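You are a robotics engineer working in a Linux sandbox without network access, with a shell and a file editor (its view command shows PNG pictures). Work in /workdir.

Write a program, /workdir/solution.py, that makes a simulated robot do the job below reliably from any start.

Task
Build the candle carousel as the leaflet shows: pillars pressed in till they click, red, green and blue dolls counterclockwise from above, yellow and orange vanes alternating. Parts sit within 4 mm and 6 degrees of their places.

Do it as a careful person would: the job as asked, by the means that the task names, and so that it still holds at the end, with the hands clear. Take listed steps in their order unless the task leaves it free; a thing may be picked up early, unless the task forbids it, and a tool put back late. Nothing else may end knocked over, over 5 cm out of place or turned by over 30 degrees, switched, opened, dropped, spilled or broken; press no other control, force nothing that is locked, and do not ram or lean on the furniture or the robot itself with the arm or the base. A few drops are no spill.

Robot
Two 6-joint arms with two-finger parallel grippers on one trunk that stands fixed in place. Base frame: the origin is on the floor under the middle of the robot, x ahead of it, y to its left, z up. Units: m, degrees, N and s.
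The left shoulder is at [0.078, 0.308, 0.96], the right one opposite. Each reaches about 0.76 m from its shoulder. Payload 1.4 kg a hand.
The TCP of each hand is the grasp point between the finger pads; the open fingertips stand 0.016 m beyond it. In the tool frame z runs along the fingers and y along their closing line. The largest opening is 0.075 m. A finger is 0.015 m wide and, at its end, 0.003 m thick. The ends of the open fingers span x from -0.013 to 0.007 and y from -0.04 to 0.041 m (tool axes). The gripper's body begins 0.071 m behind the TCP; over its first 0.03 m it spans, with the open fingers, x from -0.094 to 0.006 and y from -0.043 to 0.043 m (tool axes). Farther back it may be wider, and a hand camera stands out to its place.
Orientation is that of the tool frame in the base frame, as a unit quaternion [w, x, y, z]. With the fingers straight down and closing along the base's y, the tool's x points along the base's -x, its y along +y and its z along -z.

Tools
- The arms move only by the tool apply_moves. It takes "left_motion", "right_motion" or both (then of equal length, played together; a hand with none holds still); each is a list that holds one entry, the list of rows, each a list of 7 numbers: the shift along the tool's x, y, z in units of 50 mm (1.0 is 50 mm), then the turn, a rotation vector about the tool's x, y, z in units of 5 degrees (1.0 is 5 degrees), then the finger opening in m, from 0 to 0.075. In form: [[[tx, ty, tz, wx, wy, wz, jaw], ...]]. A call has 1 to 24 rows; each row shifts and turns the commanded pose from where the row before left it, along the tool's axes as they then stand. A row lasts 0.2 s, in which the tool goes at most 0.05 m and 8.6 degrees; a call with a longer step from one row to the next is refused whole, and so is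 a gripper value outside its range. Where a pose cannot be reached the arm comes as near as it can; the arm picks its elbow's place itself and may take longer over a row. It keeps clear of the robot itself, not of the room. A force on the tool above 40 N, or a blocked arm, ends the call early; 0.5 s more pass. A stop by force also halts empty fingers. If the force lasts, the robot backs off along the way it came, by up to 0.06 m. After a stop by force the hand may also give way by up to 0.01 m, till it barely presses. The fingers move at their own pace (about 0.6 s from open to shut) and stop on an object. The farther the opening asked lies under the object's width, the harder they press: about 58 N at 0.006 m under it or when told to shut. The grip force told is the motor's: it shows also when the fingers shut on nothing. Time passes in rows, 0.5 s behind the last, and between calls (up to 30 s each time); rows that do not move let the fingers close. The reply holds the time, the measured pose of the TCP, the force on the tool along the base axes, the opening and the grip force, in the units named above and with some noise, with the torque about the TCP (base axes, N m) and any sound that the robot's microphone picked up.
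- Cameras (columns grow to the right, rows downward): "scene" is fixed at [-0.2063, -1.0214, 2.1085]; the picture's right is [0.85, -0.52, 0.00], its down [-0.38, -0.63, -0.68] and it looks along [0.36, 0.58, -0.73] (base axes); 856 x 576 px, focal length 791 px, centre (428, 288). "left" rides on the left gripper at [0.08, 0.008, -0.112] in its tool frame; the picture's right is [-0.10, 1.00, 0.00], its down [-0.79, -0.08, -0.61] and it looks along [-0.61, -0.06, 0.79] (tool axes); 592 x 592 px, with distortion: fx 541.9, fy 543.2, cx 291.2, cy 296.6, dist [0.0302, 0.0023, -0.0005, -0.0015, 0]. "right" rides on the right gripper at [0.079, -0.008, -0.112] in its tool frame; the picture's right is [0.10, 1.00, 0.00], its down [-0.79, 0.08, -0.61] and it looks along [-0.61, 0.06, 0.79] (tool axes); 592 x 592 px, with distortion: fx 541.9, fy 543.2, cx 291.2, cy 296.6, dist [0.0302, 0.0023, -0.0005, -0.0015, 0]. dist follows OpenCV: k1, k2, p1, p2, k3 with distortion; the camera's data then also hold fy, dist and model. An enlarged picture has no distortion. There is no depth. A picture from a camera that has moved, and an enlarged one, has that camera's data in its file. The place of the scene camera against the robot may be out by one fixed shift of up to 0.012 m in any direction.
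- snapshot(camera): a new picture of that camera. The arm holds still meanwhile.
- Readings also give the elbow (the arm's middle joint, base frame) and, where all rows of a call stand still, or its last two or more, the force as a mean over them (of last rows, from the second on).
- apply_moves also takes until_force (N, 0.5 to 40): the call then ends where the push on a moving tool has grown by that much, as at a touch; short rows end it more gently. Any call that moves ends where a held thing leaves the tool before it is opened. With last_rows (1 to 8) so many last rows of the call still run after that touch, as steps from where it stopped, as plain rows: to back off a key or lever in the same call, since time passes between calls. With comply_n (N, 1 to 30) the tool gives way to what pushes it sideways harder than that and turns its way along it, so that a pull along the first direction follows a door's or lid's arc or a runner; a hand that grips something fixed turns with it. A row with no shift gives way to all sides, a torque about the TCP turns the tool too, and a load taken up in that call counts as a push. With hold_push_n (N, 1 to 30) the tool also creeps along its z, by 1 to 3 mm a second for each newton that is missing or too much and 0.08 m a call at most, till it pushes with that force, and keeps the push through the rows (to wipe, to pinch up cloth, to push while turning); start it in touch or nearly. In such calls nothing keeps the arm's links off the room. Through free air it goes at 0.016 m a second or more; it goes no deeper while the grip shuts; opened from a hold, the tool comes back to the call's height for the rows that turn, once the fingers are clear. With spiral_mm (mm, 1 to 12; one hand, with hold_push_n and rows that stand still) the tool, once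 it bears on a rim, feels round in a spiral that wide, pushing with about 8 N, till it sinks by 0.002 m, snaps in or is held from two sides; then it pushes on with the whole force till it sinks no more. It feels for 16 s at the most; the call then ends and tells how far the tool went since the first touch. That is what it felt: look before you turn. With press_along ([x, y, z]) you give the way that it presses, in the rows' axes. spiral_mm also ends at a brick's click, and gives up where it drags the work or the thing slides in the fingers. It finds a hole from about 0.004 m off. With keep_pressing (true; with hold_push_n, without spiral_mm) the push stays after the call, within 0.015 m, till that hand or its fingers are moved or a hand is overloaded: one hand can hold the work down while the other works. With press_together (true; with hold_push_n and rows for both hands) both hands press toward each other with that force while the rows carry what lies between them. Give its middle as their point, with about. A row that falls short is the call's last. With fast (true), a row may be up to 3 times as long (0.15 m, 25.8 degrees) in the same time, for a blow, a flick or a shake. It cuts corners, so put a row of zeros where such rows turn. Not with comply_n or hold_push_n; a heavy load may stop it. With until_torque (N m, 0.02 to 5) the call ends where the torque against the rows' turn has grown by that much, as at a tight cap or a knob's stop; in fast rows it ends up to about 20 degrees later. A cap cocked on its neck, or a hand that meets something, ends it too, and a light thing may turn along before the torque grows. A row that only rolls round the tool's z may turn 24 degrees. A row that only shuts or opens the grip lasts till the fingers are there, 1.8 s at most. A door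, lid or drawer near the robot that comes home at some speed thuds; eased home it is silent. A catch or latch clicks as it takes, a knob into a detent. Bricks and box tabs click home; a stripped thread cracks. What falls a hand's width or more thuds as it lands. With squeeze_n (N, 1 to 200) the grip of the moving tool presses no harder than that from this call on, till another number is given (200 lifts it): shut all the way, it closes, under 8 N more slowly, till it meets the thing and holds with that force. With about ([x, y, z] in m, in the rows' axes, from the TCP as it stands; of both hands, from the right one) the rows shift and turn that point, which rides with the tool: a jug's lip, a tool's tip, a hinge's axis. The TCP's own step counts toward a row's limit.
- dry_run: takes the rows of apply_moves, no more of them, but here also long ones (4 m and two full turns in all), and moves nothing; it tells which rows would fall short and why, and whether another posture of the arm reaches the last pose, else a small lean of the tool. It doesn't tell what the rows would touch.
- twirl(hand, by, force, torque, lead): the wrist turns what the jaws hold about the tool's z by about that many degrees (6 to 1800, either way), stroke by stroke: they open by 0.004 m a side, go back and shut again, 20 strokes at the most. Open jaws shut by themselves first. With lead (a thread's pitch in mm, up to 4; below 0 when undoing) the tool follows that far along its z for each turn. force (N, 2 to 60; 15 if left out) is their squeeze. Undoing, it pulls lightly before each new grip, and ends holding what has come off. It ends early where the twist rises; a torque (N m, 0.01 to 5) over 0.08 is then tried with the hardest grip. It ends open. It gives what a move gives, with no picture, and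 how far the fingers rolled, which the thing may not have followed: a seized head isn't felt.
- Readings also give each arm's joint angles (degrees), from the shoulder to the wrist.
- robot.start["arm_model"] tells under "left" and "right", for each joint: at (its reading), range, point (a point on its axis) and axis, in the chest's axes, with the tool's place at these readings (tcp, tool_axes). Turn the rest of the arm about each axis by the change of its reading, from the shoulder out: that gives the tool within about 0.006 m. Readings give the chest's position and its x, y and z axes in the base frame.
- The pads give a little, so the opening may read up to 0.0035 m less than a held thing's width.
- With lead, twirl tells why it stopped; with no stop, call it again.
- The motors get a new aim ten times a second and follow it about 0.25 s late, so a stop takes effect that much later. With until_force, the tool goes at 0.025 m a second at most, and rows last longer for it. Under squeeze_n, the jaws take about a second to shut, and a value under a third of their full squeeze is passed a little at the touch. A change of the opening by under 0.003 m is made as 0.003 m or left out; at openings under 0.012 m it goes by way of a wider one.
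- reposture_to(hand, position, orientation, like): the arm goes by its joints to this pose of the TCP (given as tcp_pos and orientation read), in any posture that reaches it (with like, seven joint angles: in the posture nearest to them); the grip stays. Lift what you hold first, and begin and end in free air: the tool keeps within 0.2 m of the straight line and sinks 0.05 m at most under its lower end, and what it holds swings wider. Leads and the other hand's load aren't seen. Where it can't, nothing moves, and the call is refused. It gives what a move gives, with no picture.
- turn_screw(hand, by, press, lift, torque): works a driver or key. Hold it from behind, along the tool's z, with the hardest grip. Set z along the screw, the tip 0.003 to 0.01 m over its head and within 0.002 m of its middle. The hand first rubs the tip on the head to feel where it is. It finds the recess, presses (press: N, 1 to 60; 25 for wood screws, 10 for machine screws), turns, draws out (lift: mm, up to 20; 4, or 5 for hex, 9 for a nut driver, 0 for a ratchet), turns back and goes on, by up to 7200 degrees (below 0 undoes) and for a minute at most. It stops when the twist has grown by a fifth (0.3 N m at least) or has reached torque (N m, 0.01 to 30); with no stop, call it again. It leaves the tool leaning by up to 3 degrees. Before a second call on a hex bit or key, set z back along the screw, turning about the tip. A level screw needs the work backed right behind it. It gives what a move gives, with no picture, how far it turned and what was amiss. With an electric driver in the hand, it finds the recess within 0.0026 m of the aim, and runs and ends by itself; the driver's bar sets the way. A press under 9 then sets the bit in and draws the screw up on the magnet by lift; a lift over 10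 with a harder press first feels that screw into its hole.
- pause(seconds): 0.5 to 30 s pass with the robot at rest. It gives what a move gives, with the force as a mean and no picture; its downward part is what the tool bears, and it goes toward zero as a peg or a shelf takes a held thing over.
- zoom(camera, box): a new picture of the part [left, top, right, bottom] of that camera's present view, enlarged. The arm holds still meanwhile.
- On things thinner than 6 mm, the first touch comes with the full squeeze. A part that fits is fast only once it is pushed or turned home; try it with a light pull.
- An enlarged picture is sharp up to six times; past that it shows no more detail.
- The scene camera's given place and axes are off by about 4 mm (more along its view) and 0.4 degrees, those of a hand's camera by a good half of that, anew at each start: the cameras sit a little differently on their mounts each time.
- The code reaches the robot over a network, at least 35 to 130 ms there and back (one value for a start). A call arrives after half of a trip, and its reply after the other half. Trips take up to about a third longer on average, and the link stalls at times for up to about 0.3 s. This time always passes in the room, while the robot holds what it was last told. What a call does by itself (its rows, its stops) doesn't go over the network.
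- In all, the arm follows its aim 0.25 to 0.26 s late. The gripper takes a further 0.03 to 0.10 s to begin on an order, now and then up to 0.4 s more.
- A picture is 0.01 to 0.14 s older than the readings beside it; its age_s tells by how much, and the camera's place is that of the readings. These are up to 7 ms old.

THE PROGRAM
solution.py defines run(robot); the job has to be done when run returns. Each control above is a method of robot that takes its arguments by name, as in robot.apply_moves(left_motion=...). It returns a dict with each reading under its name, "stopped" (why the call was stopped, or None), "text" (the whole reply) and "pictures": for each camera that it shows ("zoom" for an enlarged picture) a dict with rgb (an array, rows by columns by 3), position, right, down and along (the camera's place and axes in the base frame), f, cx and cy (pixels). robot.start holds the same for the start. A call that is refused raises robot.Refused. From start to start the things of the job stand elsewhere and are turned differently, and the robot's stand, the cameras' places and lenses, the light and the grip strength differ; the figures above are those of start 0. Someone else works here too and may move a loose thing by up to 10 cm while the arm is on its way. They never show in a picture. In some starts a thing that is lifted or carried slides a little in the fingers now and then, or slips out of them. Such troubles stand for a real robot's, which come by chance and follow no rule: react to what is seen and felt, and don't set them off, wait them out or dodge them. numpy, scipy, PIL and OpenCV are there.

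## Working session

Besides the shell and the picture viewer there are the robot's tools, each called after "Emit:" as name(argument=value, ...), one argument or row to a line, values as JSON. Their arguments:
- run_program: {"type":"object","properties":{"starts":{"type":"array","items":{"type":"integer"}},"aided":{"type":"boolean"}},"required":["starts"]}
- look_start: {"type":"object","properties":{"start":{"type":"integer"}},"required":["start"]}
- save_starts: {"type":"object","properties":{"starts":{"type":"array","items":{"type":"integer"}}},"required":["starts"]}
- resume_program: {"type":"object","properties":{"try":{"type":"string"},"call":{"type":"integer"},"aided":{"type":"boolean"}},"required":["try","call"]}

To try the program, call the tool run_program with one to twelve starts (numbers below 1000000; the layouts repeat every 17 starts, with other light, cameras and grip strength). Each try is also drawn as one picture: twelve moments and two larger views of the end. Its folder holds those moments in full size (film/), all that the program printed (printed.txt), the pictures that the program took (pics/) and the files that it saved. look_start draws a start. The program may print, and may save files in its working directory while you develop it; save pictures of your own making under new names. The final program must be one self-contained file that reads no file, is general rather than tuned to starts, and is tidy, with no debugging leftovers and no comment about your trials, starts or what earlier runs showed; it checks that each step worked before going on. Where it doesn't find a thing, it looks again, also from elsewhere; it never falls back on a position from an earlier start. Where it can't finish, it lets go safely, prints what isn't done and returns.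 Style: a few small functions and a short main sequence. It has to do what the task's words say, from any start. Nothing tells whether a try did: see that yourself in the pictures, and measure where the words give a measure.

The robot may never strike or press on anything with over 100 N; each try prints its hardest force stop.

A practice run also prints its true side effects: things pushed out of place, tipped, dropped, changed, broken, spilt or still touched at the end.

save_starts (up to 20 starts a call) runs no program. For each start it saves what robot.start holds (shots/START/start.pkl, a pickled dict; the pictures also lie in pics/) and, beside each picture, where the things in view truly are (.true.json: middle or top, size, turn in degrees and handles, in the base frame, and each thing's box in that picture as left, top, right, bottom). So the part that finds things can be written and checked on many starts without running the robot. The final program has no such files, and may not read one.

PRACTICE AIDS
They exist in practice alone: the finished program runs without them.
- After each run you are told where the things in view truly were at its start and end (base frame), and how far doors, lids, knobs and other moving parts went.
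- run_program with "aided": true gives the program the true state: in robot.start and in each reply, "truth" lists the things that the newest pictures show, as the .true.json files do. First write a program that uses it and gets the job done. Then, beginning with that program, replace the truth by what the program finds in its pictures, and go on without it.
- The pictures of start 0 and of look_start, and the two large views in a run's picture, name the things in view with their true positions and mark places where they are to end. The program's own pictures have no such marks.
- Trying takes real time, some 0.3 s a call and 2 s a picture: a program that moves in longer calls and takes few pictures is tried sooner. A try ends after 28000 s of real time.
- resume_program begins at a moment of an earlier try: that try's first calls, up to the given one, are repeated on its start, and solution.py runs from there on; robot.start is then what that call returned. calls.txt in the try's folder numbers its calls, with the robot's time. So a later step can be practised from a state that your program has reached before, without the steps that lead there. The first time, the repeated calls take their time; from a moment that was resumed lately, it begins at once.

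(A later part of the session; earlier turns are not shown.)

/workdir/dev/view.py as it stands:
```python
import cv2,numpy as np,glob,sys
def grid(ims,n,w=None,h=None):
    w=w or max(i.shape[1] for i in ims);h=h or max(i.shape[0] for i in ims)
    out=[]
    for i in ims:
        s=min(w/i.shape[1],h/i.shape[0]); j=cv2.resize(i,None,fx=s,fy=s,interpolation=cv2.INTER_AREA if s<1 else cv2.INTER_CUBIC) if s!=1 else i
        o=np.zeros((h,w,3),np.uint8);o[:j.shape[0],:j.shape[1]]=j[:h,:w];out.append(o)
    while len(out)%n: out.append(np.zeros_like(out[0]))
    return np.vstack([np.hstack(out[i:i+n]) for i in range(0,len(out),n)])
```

View /tmp/v/a.png

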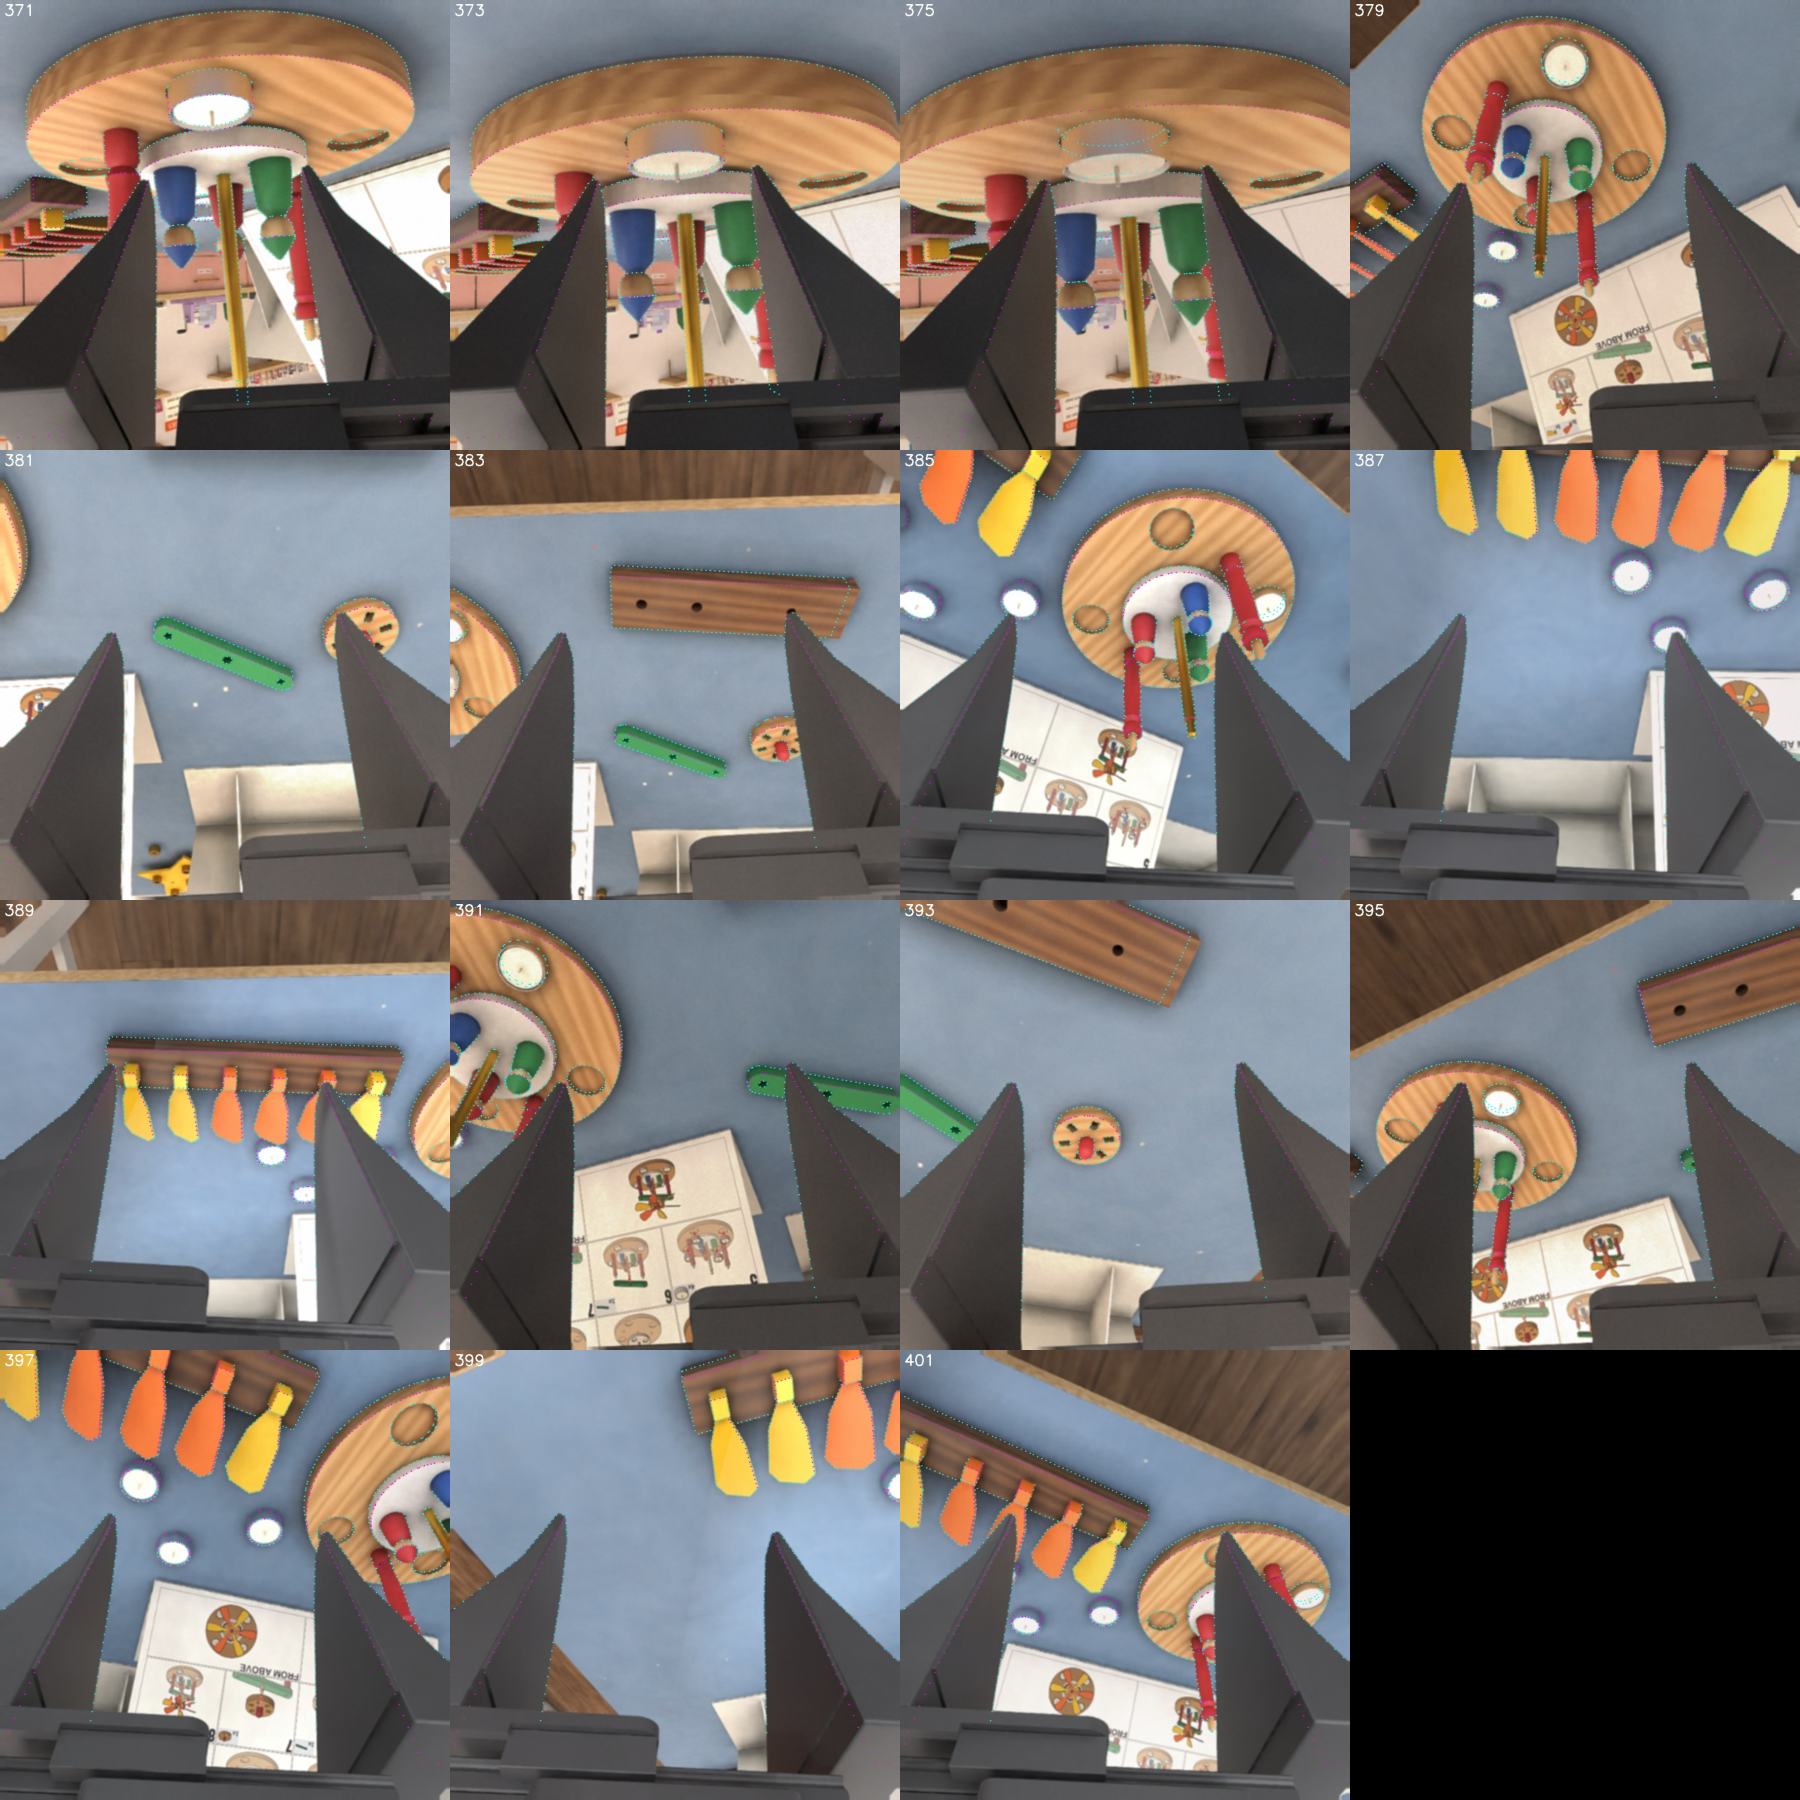

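```bash
cd /workdir/dev; for x in "522 337 344" "513 507 514" "526 316 322" "513 14 40" "525 2 27"; do set -- $x; echo == $1; awk -v a=$2 -v b=$3 '$1>=a && $1<=b' ../runs/028_start$1/log.txt | grep -v -E ' J |travel|FAILED' | sed -E 's/(holder|rack|bridge|reddol|greend|bluedo|finger|yellow|orange):0.[0-9]+ ?//g' | cut -c1-230; done; cat > m1.py <<'E'
import cv2,numpy as np,sys
from view import grid
fs=[a.split(':') for a in sys.argv[3:]]
import glob
ims=[cv2.imread(glob.glob('/workdir/runs/*%s'%r)[-1]+'/ov/%04d.jpg'%int(n)) for r,ns in fs for n in ns.split(',')]
cv2.imwrite('/tmp/v/a.png',grid(ims,int(sys.argv[1]),int(sys.argv[2]),int(sys.argv[2])))
E
python3 m1.py 4 450 522:343 513:513,10,12,14,22,24,26 526:321 525:6,8,18
```

```text
== 522
 341  554.9     fits base:0.79 turnta:0.71 pillar:0.78 tealig:0.57 tealig:0.46 tealig:0.46 tealig:0.46 tealig:0.47
 343  558.4 TROUBLE Failed the tea light is not where it should be
 343  558.4 recover
 343  558.4     fits base:0.78 turnta:0.69 pillar:0.80 tealig:0.40 tealig:0.40 tealig:0.41 tealig:0.41 base:0.78 base:0.78 base:0.78
== 513
 509  826.2     fits tealig:0.51
 511  829.0      miss [  1.3  -1.2 -25.9] [-0.  -0.   0.2] z 17.7
 511  829.0     fits tealig:0.43 tealig:0.43 tealig:0.42 tealig:0.43
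 513  831.5 TROUBLE Failed the tea light is not where it should be
 513  831.5 recover
 513  831.5     fits tealig:0.37 tealig:0.37 tealig:0.37 tealig:0.37 tealig:0.21 tealig:0.24 tealig:0.15
== 526
 317  523.4      miss [  2.6  -3.9 -27.8] [ 0.  -0.1  0.3] z 15.1
 317  523.4     fits tealig:0.75
 319  525.8      miss [  0.2   1.4 -13.2] [ 0.   0.1 -0.2] z 8.0
 319  525.8     fits tealig:0.73
 321  528.3 TROUBLE Failed the tea light is not where it should be
 321  528.3 recover
 321  528.3     fits tealig:0.41 tealig:0.41 tealig:0.41 tealig:0.40 tealig:0.44 tealig:0.43 tealig:0.43 tealig:0.41 tealig:0.43 tealig:0.42
== 513
  14   32.4     fits tealig:0.66 tealig:0.65 tealig:0.65 tealig:0.67 tealig:0.54 tealig:0.55 tealig:0.11
  16   36.6     fits base:0.82 pillar:0.77 tealig:0.57 tealig:0.68 base:0.82 tealig:0.58 tealig:0.06 tealig:0.11 tealig:0.29
  18   40.2     fits hub:0.90 turnta:0.71 hub:0.90 tealig:0.11 tealig:0.23 tealig:0.05
  20   43.8     fits turnta:0.61 base:0.80 pillar:0.84 pillar:0.82 tealig:0.02 tealig:0.32 tealig:0.19
  22   47.3     fits base:0.82 tealig:0.67 tealig:0.65 tealig:0.56 tealig:0.55 tealig:0.66 tealig:0.66 tealig:0.71 tealig:0.72 tealig:0.11 tealig:0.18
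  24   50.9     fits vane:0.86 vane:0.91 tealig:0.75 tealig:0.73
  26   54.4  NOTE given up tea light
  26   54.4  NOTE given up tea light
  26   54.4 TROUBLE Failed not found: tea light, tea light
  26   54.4 recover
  26   54.4  survey
  26   54.4      fits base:0.84 vane:0.74 vane:0.78 vane:0.84 vane:0.79 vane:0.74 tealig:0.50 tealig:0.49 tealig:0.67 tealig:0.67 tealig:0.49 tealig:0.53 tealig:0.54 tealig:0.21 tealig:0.16 tealig:0.50 tealig:0.50 tealig:0.50 teal
  28   58.1      fits base:0.81 vane:0.82 tealig:0.60 base:0.81 tealig:0.59 tealig:0.57 tealig:0.54 tealig:0.24 tealig:0.57 tealig:0.54 tealig:0.24
  30   61.6      fits hub:0.89 base:0.80 pillar:0.76 hub:0.89 tealig:0.30 tealig:0.35 tealig:0.30 tealig:0.30 tealig:0.35 tealig:0.30
  32   65.1      fits turnta:0.62 pillar:0.83 hub:0.87 base:0.79 tealig:0.16 tealig:0.07 tealig:0.15 tealig:0.16 tealig:0.07 tealig:0.15
  34   68.7      fits base:0.82 vane:0.88 tealig:0.68 base:0.82 tealig:0.72 tealig:0.67 tealig:0.65 tealig:0.23 tealig:0.19 tealig:0.21 tealig:0.19 tealig:0.19
  36   72.1      fits tealig:0.74 tealig:0.52 tealig:0.61 tealig:0.61 tealig:0.75 tealig:0.72 tealig:0.72 tealig:0.13 tealig:0.10 tealig:0.53
  38   75.5   NOTE given up tea light
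  38   75.5      fits vane:0.80 vane:0.78 vane:0.83 vane:0.80 vane:0.86 vane:0.78 tealig:0.62 tealig:0.51 tealig:0.65 tealig:0.64 tealig:0.62 tealig:0.50 tealig:0.52 tealig:0.51 tealig:0.11 tealig:0.12
  40   79.1      fits base:0.81 pillar:0.77 base:0.81 tealig:0.17 tealig:0.21 tealig:0.26
== 525
   2    5.3 survey
   4    8.8     fits base:0.84 base:0.84 hub:0.29 hub:0.20 hub:0.28 tealig:0.58 tealig:0.59 tealig:0.65 tealig:0.66 tealig:0.29 tealig:0.58 tealig:0.59 tealig:0.65 tealig:0.66 tealig:0.29 tealig:0.58 tealig:0.59 tealig:0.65 tealig
   6   14.5     fits base:0.82 hub:0.93 hub:0.93 tealig:0.30 tealig:0.25 tealig:0.06 tealig:0.30 tealig:0.25 tealig:0.06 tealig:0.30 tealig:0.25 tealig:0.06 tealig:0.30 tealig:0.25 tealig:0.06
   8   19.6     fits base:0.82 hub:0.10 hub:0.09 hub:0.09 tealig:0.02 tealig:0.17 tealig:0.28 tealig:0.02 tealig:0.17 tealig:0.28 tealig:0.02 tealig:0.17 tealig:0.28 tealig:0.02 tealig:0.17 tealig:0.28
  10   26.6     fits base:0.86 base:0.83 hub:0.11 hub:0.43 hub:0.47 hub:0.26 tealig:0.75 tealig:0.74 tealig:0.39 tealig:0.38 tealig:0.16 tealig:0.42 tealig:0.40 tealig:0.18 tealig:0.25 tealig:0.42 tealig:0.40 tealig:0.18 tealig:0.
  12   30.6     fits hub:0.12 hub:0.42 hub:0.44 hub:0.13 tealig:0.81 tealig:0.81 tealig:0.80 tealig:0.79 tealig:0.80 tealig:0.80 tealig:0.80 tealig:0.80 tealig:0.33 tealig:0.33
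  14   34.0     fits tealig:0.74 tealig:0.79 tealig:0.65 hub:0.09 hub:0.13 hub:0.18 tealig:0.79 tealig:0.68 tealig:0.74
  16   38.4     fits base:0.84 pillar:0.73 pillar:0.76 base:0.84 hub:0.43 hub:0.60 hub:0.32 
  18   42.4     fits turnta:0.69 hub:0.94 hub:0.94
  20   46.3     fits base:0.85 pillar:0.80 tealig:0.64 base:0.85 hub:0.33 hub:0.37 hub:0.36 hub:0.12 tealig:0.63
  22   49.9     fits base:0.85 vane:0.93 vane:0.85 vane:0.83 tealig:0.74 tealig:0.73 tealig:0.77 hub:0.33 tealig:0.73 tealig:0.78 tealig:0.75
  24   53.8     fits vane:0.88 vane:0.91 tealig:0.81 tealig:0.74 tealig:0.81 tealig:0.74
  26   57.8 TROUBLE Failed not found: hub
  26   57.8 recover
  26   57.8     fits base:0.85 vane:0.74 vane:0.84 vane:0.80 vane:0.81 base:0.86 hub:0.22 hub:0.52 hub:0.58 hub:0.15
```

View /tmp/v/a.png

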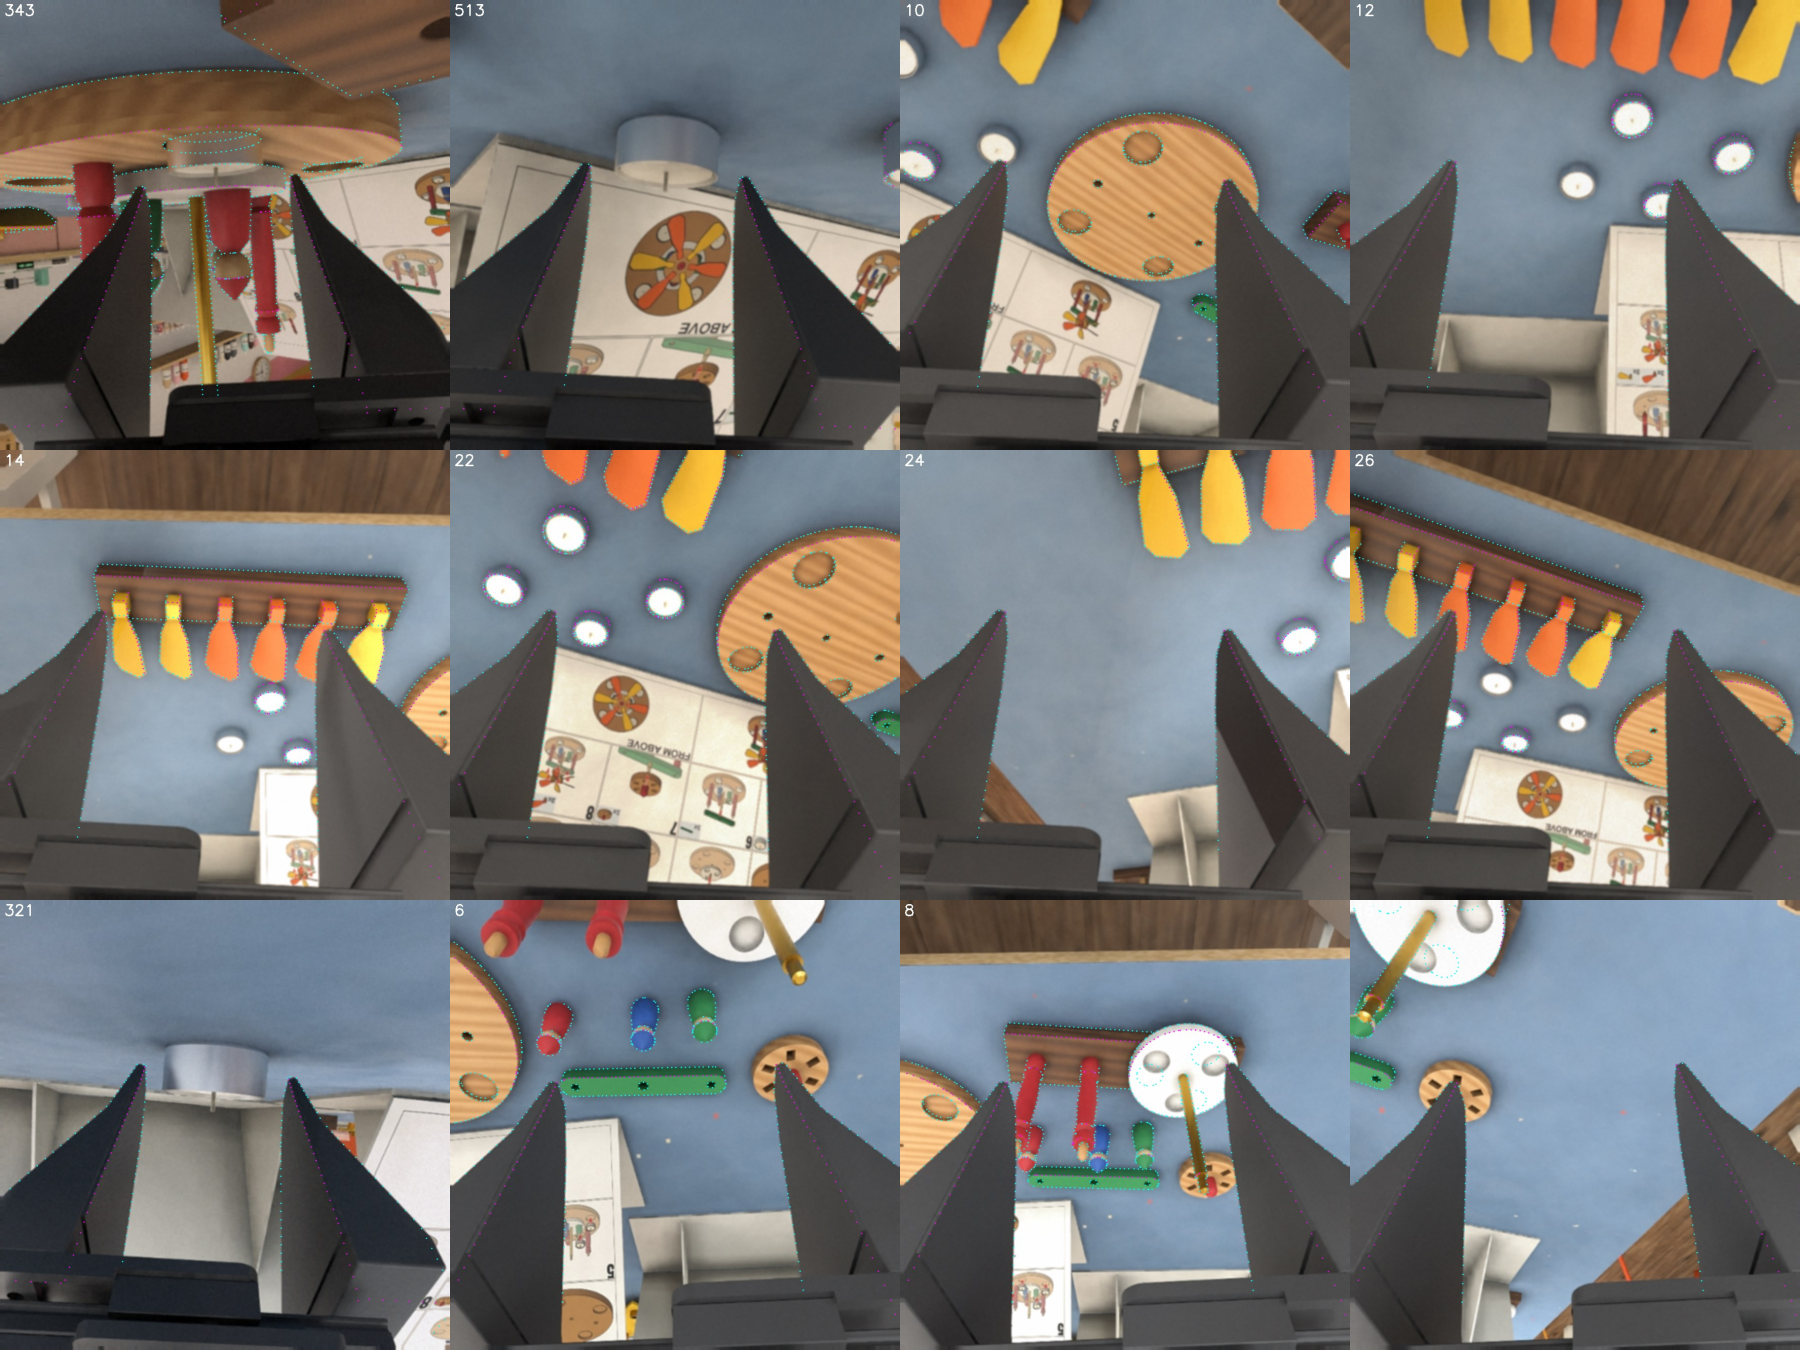

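```bash
cd /workdir; ls; ls dev | head -150; wc -l src/*.py; cat src/c_world.py
```

```text
dev
pics
runs
shots
solution.py
src
start0
__pycache__
aim.py
base0.py
biases.pkl
biasview.py
brief.py
build.py
ck.txt
core.py
dry.py
e1.py
e2.py
ed1.py
ed2.py
ed3.py
ed4.py
f1.py
g1.py
g2.py
g3.py
g4.py
g5.py
g6.py
g7.py
harness.py
jd.py
kin.py
m1.py
meas.py
ov.py
ovz.py
plan0.py
plan1.py
plan2.py
plan3.py
plan4.py
plan5.py
plan6.py
plan7.py
plan8.py
reachstat.py
rp.py
sh4.sh
shadow.py
slides.py
sol_steps.py
src_018
src_019
src_020
src_022
src_023
src_024
src_025
src_026pre
src_027
sub.py
surv.py
surv2.py
surv3.py
surv4.py
t1.py
t10.py
t11.py
t12.py
t13.py
t14.py
t15.py
t16.py
t17.py
t18.py
t19.py
t2.py
t20.py
t21.py
t22.py
t23.py
t24.py
t25.py
t26.py
t27.py
t28.py
t29.py
t3.py
t30.py
t31.py
t32.py
t33.py
t4.py
t5.py
t6.py
t60.py
t61.py
t62.py
t63.py
t64.py
t65.py
t7.py
t8.py
t9.py
tune.py
view.py
  141 src/a_geom.py
   61 src/b_shapes.py
  331 src/c_world.py
  368 src/d_arm.py
  134 src/e_kit.py
  122 src/f_plan.py
  361 src/g_hand.py
  179 src/h_main.py
 1697 total
# ---------------------------------------------------------------- what is known, and how well

class Node:
    """A frame that hangs on another one, with six error terms in the filter."""

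    def __init__(self, world, parent=None, local=np.eye(4), spread=np.zeros(6)):
        self.world, self.terms = world, slice(6 * len(world.nodes), 6 * len(world.nodes) + 6)
        world.nodes.append(self)
        world.cov = np.pad(world.cov, (0, 6))
        self.hang(parent, local, spread)

    def hang(self, parent, local, spread):
        """Starts anew at this pose on the parent, forgetting what was known."""
        self.parent, self.local = parent, local
        self.world.cov[self.terms], self.world.cov[:, self.terms] = 0, 0
        self.loosen(spread)

    def loosen(self, spread):
        self.world.cov[self.terms, self.terms] += np.diag(np.square(spread))

    def correct(self, step):
        self.local = self.local @ pose(step[:3], step[3:])

    @property
    def frame(self):
        return self.local if self.parent is None else self.parent.frame @ self.local

    @property
    def place(self):
        return self.frame[:3, 3]

    def twists(self, about):
        """How each error term of the filter shifts and turns this frame, seen at a point."""
        out = np.zeros((6, len(self.world.cov))) if self.parent is None else self.parent.twists(about)
        frame = self.frame
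        axes = frame[:3, :3]
        out[:3, self.terms] = np.c_[axes, np.cross(axes.T, about - frame[:3, 3]).T]
        out[3:, self.terms] = np.c_[np.zeros((3, 3)), axes]
        return out

    def hangs_on(self, node):
        return self is node or (self.parent is not None and self.parent.hangs_on(node))


def spread(across, height=0.0, lean=0.0, yaw=0.0):
    """Six standard deviations, from millimetres and degrees."""
    return np.array([across * MM, across * MM, height * MM, lean * DEG, lean * DEG, yaw * DEG])


class Thing(Node):
    """A node with a shape. It counts in pictures and plans once it has been found. Its drift is how far it may lie
    from its rest in a seat or rack; with no rest, how far it may shift from one picture to the next."""

    def __init__(self, world, name, shape, parent=None, local=np.eye(4), drift=np.zeros(6)):
        super().__init__(world)
        self.name, self.shape = name, shape
        self.settle(parent, local, drift)
        self.found = self.built_in = False
        self.tried = []  # tool poses from which it was to be taken before
        self.spun = 0  # degrees either way by which it may have turned unseen
        world.things.append(self)

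    def settle(self, parent, local, drift):
        """From now on it lies at this pose: on a thing, in a hand or, with no parent, on the table."""
        self.hang(parent, local, drift)
        self.drift, self.rest = drift, local if isinstance(parent, Thing) else None

    def shake(self, share):
        """Makes ready for a new picture. Of a thing at rest, only how it is turned is remembered."""
        drift = self.drift * share
        if self.rest is not None:
            play = slice(self.terms.start, self.terms.stop - 1)
            self.world.cov[play], self.world.cov[:, play], drift[:5] = 0, 0, self.drift[:5]
            self.local = self.rest @ pose(turn=UP * yaw_of(inv(self.rest) @ self.local))
        self.loosen(drift)

    def lose(self):
        """From now on this thing, with all that it carries, has to be looked for on the table."""
        self.settle(None, pose([*self.place[:2], TABLE], UP * yaw_of(self.frame)), spread(1, yaw=0.5))
        self.built_in = False
        for member in self.family():
            member.found = False

    def family(self):
        return [thing for thing in self.world.things if thing.hangs_on(self)]

    def root(self):
        """The thing on the table or in a hand that carries this one."""
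        return self.parent.root() if isinstance(self.parent, Thing) else self


class World:
    def __init__(self):
        self.nodes, self.things, self.cov = [], [], np.zeros((0, 0))

    def correct(self, step):
        for node in self.nodes:
            if step[node.terms].any():
                node.correct(step[node.terms])

    def narrow(self, terms, error):
        """Takes it as known that these sums of error terms are 0, give or take so much."""
        shared = terms @ self.cov
        self.cov -= shared.T @ np.linalg.solve(shared @ terms.T + error ** 2 * np.eye(len(terms)), shared)

    def save(self):
        return self.cov.copy(), [node.local for node in self.nodes]

    def restore(self, saved):
        self.cov = saved[0].copy()
        for node, local in zip(self.nodes, saved[1]):
            node.local = local


# ---------------------------------------------------------------- seeing

SHADE = np.array([-0.04, 0, -0.066])  # round this point of the hand, things are too dark to show their colour


class View:
    """One picture, and the fitting of shapes to it."""

    def __init__(self, picture, camera):
        self.camera, self.world = camera, camera.world
        self.focal, self.centre = picture["f"], np.array([picture["cx"], picture["cy"]])
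        rgb = np.ascontiguousarray(picture["rgb"], np.uint8)
        self.size = np.array(rgb.shape[1::-1])
        if "dist" in picture:
            lens, ideal = (np.array([[self.focal, 0, self.centre[0]], [0, fy, self.centre[1]], [0, 0, 1]])
                           for fy in (picture.get("fy", self.focal), self.focal))
            maps = cv2.initUndistortRectifyMap(lens, np.array(picture["dist"], float), None, ideal,
                                               rgb.shape[1::-1], cv2.CV_32FC1)
            rgb = cv2.remap(rgb, *maps, cv2.INTER_CUBIC, borderMode=cv2.BORDER_REPLICATE)
        even = rgb * camera.gains
        even += np.clip((rgb - np.float32(235)) / 15, 0, 1) * (even.max(2, keepdims=True) - even)  # a full channel may be brighter
        self.rgb = cv2.GaussianBlur(np.minimum(even, 1), (0, 0), 0.8)
        self.lab = cv2.cvtColor(self.rgb, cv2.COLOR_RGB2Lab) * np.float32([0.7, 1, 1])
        hue, saturation, value = cv2.split(cv2.cvtColor(self.rgb, cv2.COLOR_RGB2HSV))
        likeness = [np.exp(-0.5 * (wrap(hue - mean, 360) / width) ** 4) * np.clip((saturation - least) / 0.15 + 0.5, 0, 1)
                    for mean, width, least in filter(None, COLOURS.values())]
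        likeness += [np.clip((0.22 - saturation) / 0.1, 0, 1) * np.clip(value / 0.2 - 2, 0, 1)] + [np.ones_like(hue)] * 2
        self.likeness, self.blurred = np.dstack([np.uint8(255 * share) for share in likeness]), {}

    def project(self, points, frame=None):
        seen = carry(inv(self.camera.frame) if frame is None else frame, points)
        return self.centre + self.focal * seen[..., :2] / np.maximum(seen[..., 2:], 0.01)

    def hidden(self, points, pixels, things, owner=None):
        """Which of these points lie behind one of the things."""
        out, eye = np.zeros(len(points), bool), self.camera.frame
        for thing in things if len(points) else []:
            frame = thing.frame
            to_eye, to_thing = inv(eye) @ frame, inv(frame)
            margin = -0.2 * MM if thing is owner else 0.6 * MM
            for corners, planes in thing.shape.hulls:
                outline = self.project(corners, to_eye)
                near = np.flatnonzero(~out & (pixels > outline.min(0) - 4).all(1) & (pixels < outline.max(0) + 4).all(1))
                if len(near):
                    start = planes[:, :3] @ carry(to_thing, eye[:3, 3]) + planes[:, 3] - margin
                    slope = carry(to_thing, points[near]) @ planes[:, :3].T + planes[:, 3] - margin - start
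                    cross = -start / np.where(slope == 0, 1e-12, slope)
                    enter, leave = np.where(slope < 0, cross, 0).max(1), np.where(slope >= 0, cross, 1).min(1)
                    out[near] = (enter < leave) & ((leave < 1) | (thing is not owner))
        return out

    def outline(self, thing):
        """Visible edge points of a thing: their places, outward normals in the picture, colours and weights."""
        shape, frame = thing.shape, thing.frame
        to_eye = inv(self.camera.frame) @ frame
        sight = inv(to_eye)[:3, 3] - shape.points
        first, second = (sight * shape.first).sum(1) > 0, (sight * shape.second).sum(1) > 0
        border = np.where(shape.drawn, first, first != second)
        keep = np.flatnonzero(border | (shape.sharp & first & second))
        pixels = self.project(shape.points[keep], to_eye)
        tangents = self.project(shape.points[keep] + shape.steps[keep], to_eye) - pixels
        inside = ((pixels > 5) & (pixels < self.size - 6)).all(1) & (carry(to_eye, shape.points[keep])[:, 2] > 0.03)
        spaced = np.diff(np.cumsum(np.linalg.norm(tangents, axis=1) * inside) // 3, prepend=0) > 0
        keep, pixels, tangents = keep[spaced], pixels[spaced], tangents[spaced]
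        outward = shape.second[keep] + shape.first[keep] * ~shape.drawn[keep, None]
        normals = unit(tangents[:, ::-1] * [1, -1])
        normals *= np.sign((normals * (self.project(shape.points[keep] + outward * MM, to_eye) - pixels)).sum(1))[:, None]
        points = carry(frame, shape.points[keep])
        shown = ~self.hidden(points, pixels, [other for other in self.world.things if other.found or other is thing], thing)
        keep = keep[shown]
        weights = np.where(border[keep], 1, 0.4) * np.where(shape.colour[keep] == layer("dull"), 0.3, 1)
        shades = [carry(other.frame, SHADE) for other in self.world.things if other.name == "palm"]
        shaded = np.linalg.norm(points[shown][:, None] - shades, axis=2).min(1) < 0.075
        return points[shown], normals[shown], np.where(shaded, layer("any"), shape.colour[keep]), weights

    def tint(self, thing):
        """How much more yellow than orange a thing looks."""
        points, normals, _, _ = self.outline(thing)
        x, y = (self.project(points) - 2 * normals + 0.5).astype(int).T
        return np.sum(self.likeness[y, x, layer("yellow")] / 255 - self.likeness[y, x, layer("orange")] / 255)

    def shows(self, things):
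        """The mean share of these things of one family that lies in the picture and is not behind anything else."""
        others, shares = [other for other in self.world.things if other.found and other.root() is not things[0].root()], []
        for points in (carry(thing.frame, thing.shape.skin[::7]) for thing in things):
            pixels = self.project(points)
            shares.append((((pixels > 0) & (pixels < self.size)).all(1) & ~self.hidden(points, pixels, others)).mean())
        return np.mean(shares)

    def leverage(self, points, normals, about):
        """How far a twist about a point moves these edge points along their normals, in pixels."""
        eye = self.camera.frame
        seen = carry(inv(eye), points)
        push = np.c_[normals, -(normals * seen[:, :2]).sum(1) / seen[:, 2]] * self.focal / seen[:, 2:] @ eye[:3, :3].T
        return np.c_[push, np.cross(points - about, push)]

    def contrast(self, pixels, normals, colours, reach):
        """From 0 to 1: how much each place looks like an edge with the right colour inside it."""
        if reach not in self.blurred:
            self.blurred[reach] = [cv2.GaussianBlur(image, (0, 0), reach / 2.5).reshape(self.size.prod(), -1)
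                                   for image in (self.lab, self.likeness)]
        lab, likeness = self.blurred[reach]
        inner, outer = (np.clip(pixels + side * reach * normals + 0.5, 0, self.size - 1).astype(int) @ [1, self.size[0]]
                        for side in (-1, 1))
        step = lab.take(inner, 0) - lab.take(outer, 0)
        step = np.einsum("...i,...i", step, step)
        return step / (step + 60) * (0.1 + 0.9 / 255 * likeness[inner, colours])

    def search(self, edges, about, cov):
        """The twist, within this covariance, that lays the edges best on the picture: coarse to fine."""
        random = np.random.default_rng(0)
        pick = random.permutation(len(edges[0]))[:110]
        points, normals, colours, weights = (column[pick] for column in edges)
        values, vectors = np.linalg.eigh(cov)
        root = vectors * np.sqrt(np.maximum(values, 0))
        _, sigma, turn = np.linalg.svd(self.leverage(points, normals, about) @ root / len(points) ** 0.5, False)
        root, sigma = root @ turn.T, sigma + 1e-9
        size = np.linalg.norm(self.project(points).std(0))
        reach = 1.5
        while np.maximum(1, 5 * sigma / reach).prod() > 1000 and reach < size / 5:
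            reach *= 2
        tries = random.uniform(-2.8, 2.8, (int(np.clip(3 * np.maximum(1, 5 * sigma / reach).prod(), 200, 40000)), 6))
        tries[0] = 0
        eye = inv(self.camera.frame)
        while True:
            tries *= sigma > reach / 6
            scores = -0.003 * (tries ** 2).sum(1)
            for k in range(0, len(tries), 2000):
                twists = tries[k:k + 2000] @ root.T
                moved = (points - about) @ Rotation.from_rotvec(-twists[:, 3:]).as_matrix() + (about + twists[:, None, :3])
                scores[k:k + 2000] += self.contrast(self.project(moved, eye), normals, colours, reach) @ weights / weights.sum()
            best = tries[np.argsort(-scores)[:40]]
            if reach <= 1.5 and (len(tries) == 800 or sigma[0] < 2):
                return root @ best[0]
            tries = np.vstack([best, np.repeat(best, 19, 0) + random.normal(size=(760, 6)) * np.minimum(0.4 * reach / sigma, 0.8)])
            reach = max(1.5, reach / 2)

    def snap(self, pixels, normals, colours, reach):
        """The offset along each normal to the nearest good edge in the picture, and that edge's strength."""
        offsets = np.arange(-reach - 1.5, reach + 1.6, 0.5)
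        lines = pixels[:, None] + offsets[:, None] * normals[:, None]
        profile = sum(cv2.remap(self.lab, np.float32(lines + k * normals[:, None, ::-1] * [1, -1]), None, cv2.INTER_LINEAR,
                                borderMode=cv2.BORDER_REPLICATE) for k in (-1.5, 0, 1.5)) / 3
        slope = np.linalg.norm(profile[:, 4:] - profile[:, :-4], axis=2)
        left, middle, right = slope[:, :-2], slope[:, 1:-1], slope[:, 2:]
        peaks = np.where((middle >= left) & (middle > right), middle, 0)
        inner = np.clip(lines[:, 3:-3] - 2 * normals[:, None] + 0.5, 0, self.size - 1).astype(int)
        peaks *= 0.3 + 0.7 / 255 * self.likeness[inner[..., 1], inner[..., 0], colours[:, None]]
        at = np.arange(len(pixels)), (np.sqrt(peaks) * np.exp(-(offsets[3:-3] / reach) ** 2)).argmax(1)
        fine = 0.25 * (right - left)[at] / np.maximum((2 * middle - left - right)[at], 1e-6)
        return offsets[3:-3][at[1]] + np.clip(fine, -0.5, 0.5), peaks[at]

    def relative(self, thing, about):
        return thing.twists(about) - self.camera.twists(about)

    def fit(self, thing, least=0.5, group=None, within=spread(30, 30, 90, 90)):
        """Corrects the filter by the thing's outline. Gives the share of it that was seen (None if out of view).

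        The shapes are not exact: so an outline may swell or shrink a little, and it tells the distance but roughly.
        """
        world, group = self.world, group or [thing]
        edges = [np.concatenate(column) for column in zip(*map(self.outline, group))]
        if edges[3].sum() < 14:
            return None
        before, about = world.save(), edges[0].mean(0)
        relative, sight = self.relative(thing, about), np.r_[about - self.camera.place, 0, 0, 0]
        cov = relative @ world.cov @ relative.T + np.diag(spread(0.15, 0.15, 0.15, 0.15) ** 2) + np.outer(sight, sight) * 0.004 ** 2
        gain = world.cov @ relative.T @ np.linalg.inv(cov)
        coarse = self.search(edges, about, np.linalg.inv(np.linalg.inv(cov) + np.diag(within ** -2)))
        for member in (member for member in group if member.parent not in group):
            member.correct(np.linalg.solve(member.twists(about)[:, member.terms], coarse))
        points, normals, colours, weights = (np.concatenate(column) for column in zip(*map(self.outline, group)))
        world.restore(before)
        if weights.sum() < 10:
            return 0.0
        pixels, lever = self.project(points), np.c_[self.leverage(points, normals, about + coarse[:3]), np.ones(len(points))]
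        swell = np.hypot(0.4, 0.15 * MM * self.focal / np.linalg.norm(sight))
        prior, twist = np.linalg.inv(block_diag(cov, swell ** 2)), np.zeros(7)
        for reach in (4, 3, 3, 2, 2, 2):
            offsets, strength = self.snap(pixels + normals * (lever @ twist)[:, None], normals, colours, reach)
            trust = weights * strength ** 2 / (strength ** 2 + 9) / (1 + (2.5 * offsets / reach) ** 2) ** 2
            trust /= 1 + trust.sum() / 40  # neighbouring points err alike
            known = lever.T * trust @ lever + prior
            twist = np.linalg.solve(known, lever.T * trust @ (offsets + lever @ twist) - prior[:, :6] @ coarse)
        match = self.contrast(pixels + normals * (lever @ twist)[:, None], normals, colours, 1.5)
        share = np.sqrt(match * np.exp(-(offsets / 1.3) ** 2)) * (strength > 0) @ weights / weights.sum()
        if share >= least:
            world.correct(gain @ (coarse + twist[:6]))
            world.cov -= gain @ (cov - np.linalg.inv(known)[:6, :6]) @ gain.T
        return share

    def spin(self, thing, most):
        """Turns a round thing, by so many degrees at most, so that its holes lie where the picture shows them."""
        shape, angles = thing.shape, np.radians(np.arange(-most, most))
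        frames = np.array([inv(self.camera.frame) @ thing.frame @ pose(turn=UP * angle) for angle in angles])
        pixels, ahead = (self.project(points @ frames[:, :3, :3].transpose(0, 2, 1) + frames[:, None, :3, 3], np.eye(4))
                         for points in (shape.points[shape.drawn], (shape.points + shape.second * MM)[shape.drawn]))
        sight = np.linalg.inv(frames)[:, None, :3, 3] - shape.points[shape.drawn]
        shown = ((pixels > 0) & (pixels < self.size)).all(2) & ((sight * shape.first[shape.drawn]).sum(2) > 0)
        scores = (self.contrast(pixels, unit(ahead - pixels), shape.colour[shape.drawn], 3) - 0.15) * shown
        thing.correct(np.r_[np.zeros(5), angles[scores.sum(1).argmax()]])

    def blobs(self, colour, height, radius):
        """Places over the table where this colour fills a circle more than the ring round it, best first."""
        cell = max(radius / 7, 2.5)
        xs, ys = (np.arange(*span, cell * MM) for span in WORK_AREA)
        places = np.dstack([*np.meshgrid(xs, ys), np.full((len(ys), len(xs)), TABLE + height * MM)])
        plan = cv2.remap(np.float32(self.likeness[..., layer(colour)]) / 255,
                         np.float32(self.project(places)), None, cv2.INTER_LINEAR)
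        distance = np.hypot(*np.mgrid[-12:13, -12:13]) * cell / radius
        circle, around = distance < 1, (distance > 1.2) & (distance < 1.6)
        score = cv2.filter2D(plan, -1, circle / circle.sum() - around / around.sum(), borderType=cv2.BORDER_CONSTANT)
        score = cv2.GaussianBlur(score, (0, 0), 1)
        peaks = (score == cv2.dilate(score, np.ones((15, 15)))) & (score > 0.1)
        return places[peaks][np.argsort(-score[peaks])]
```

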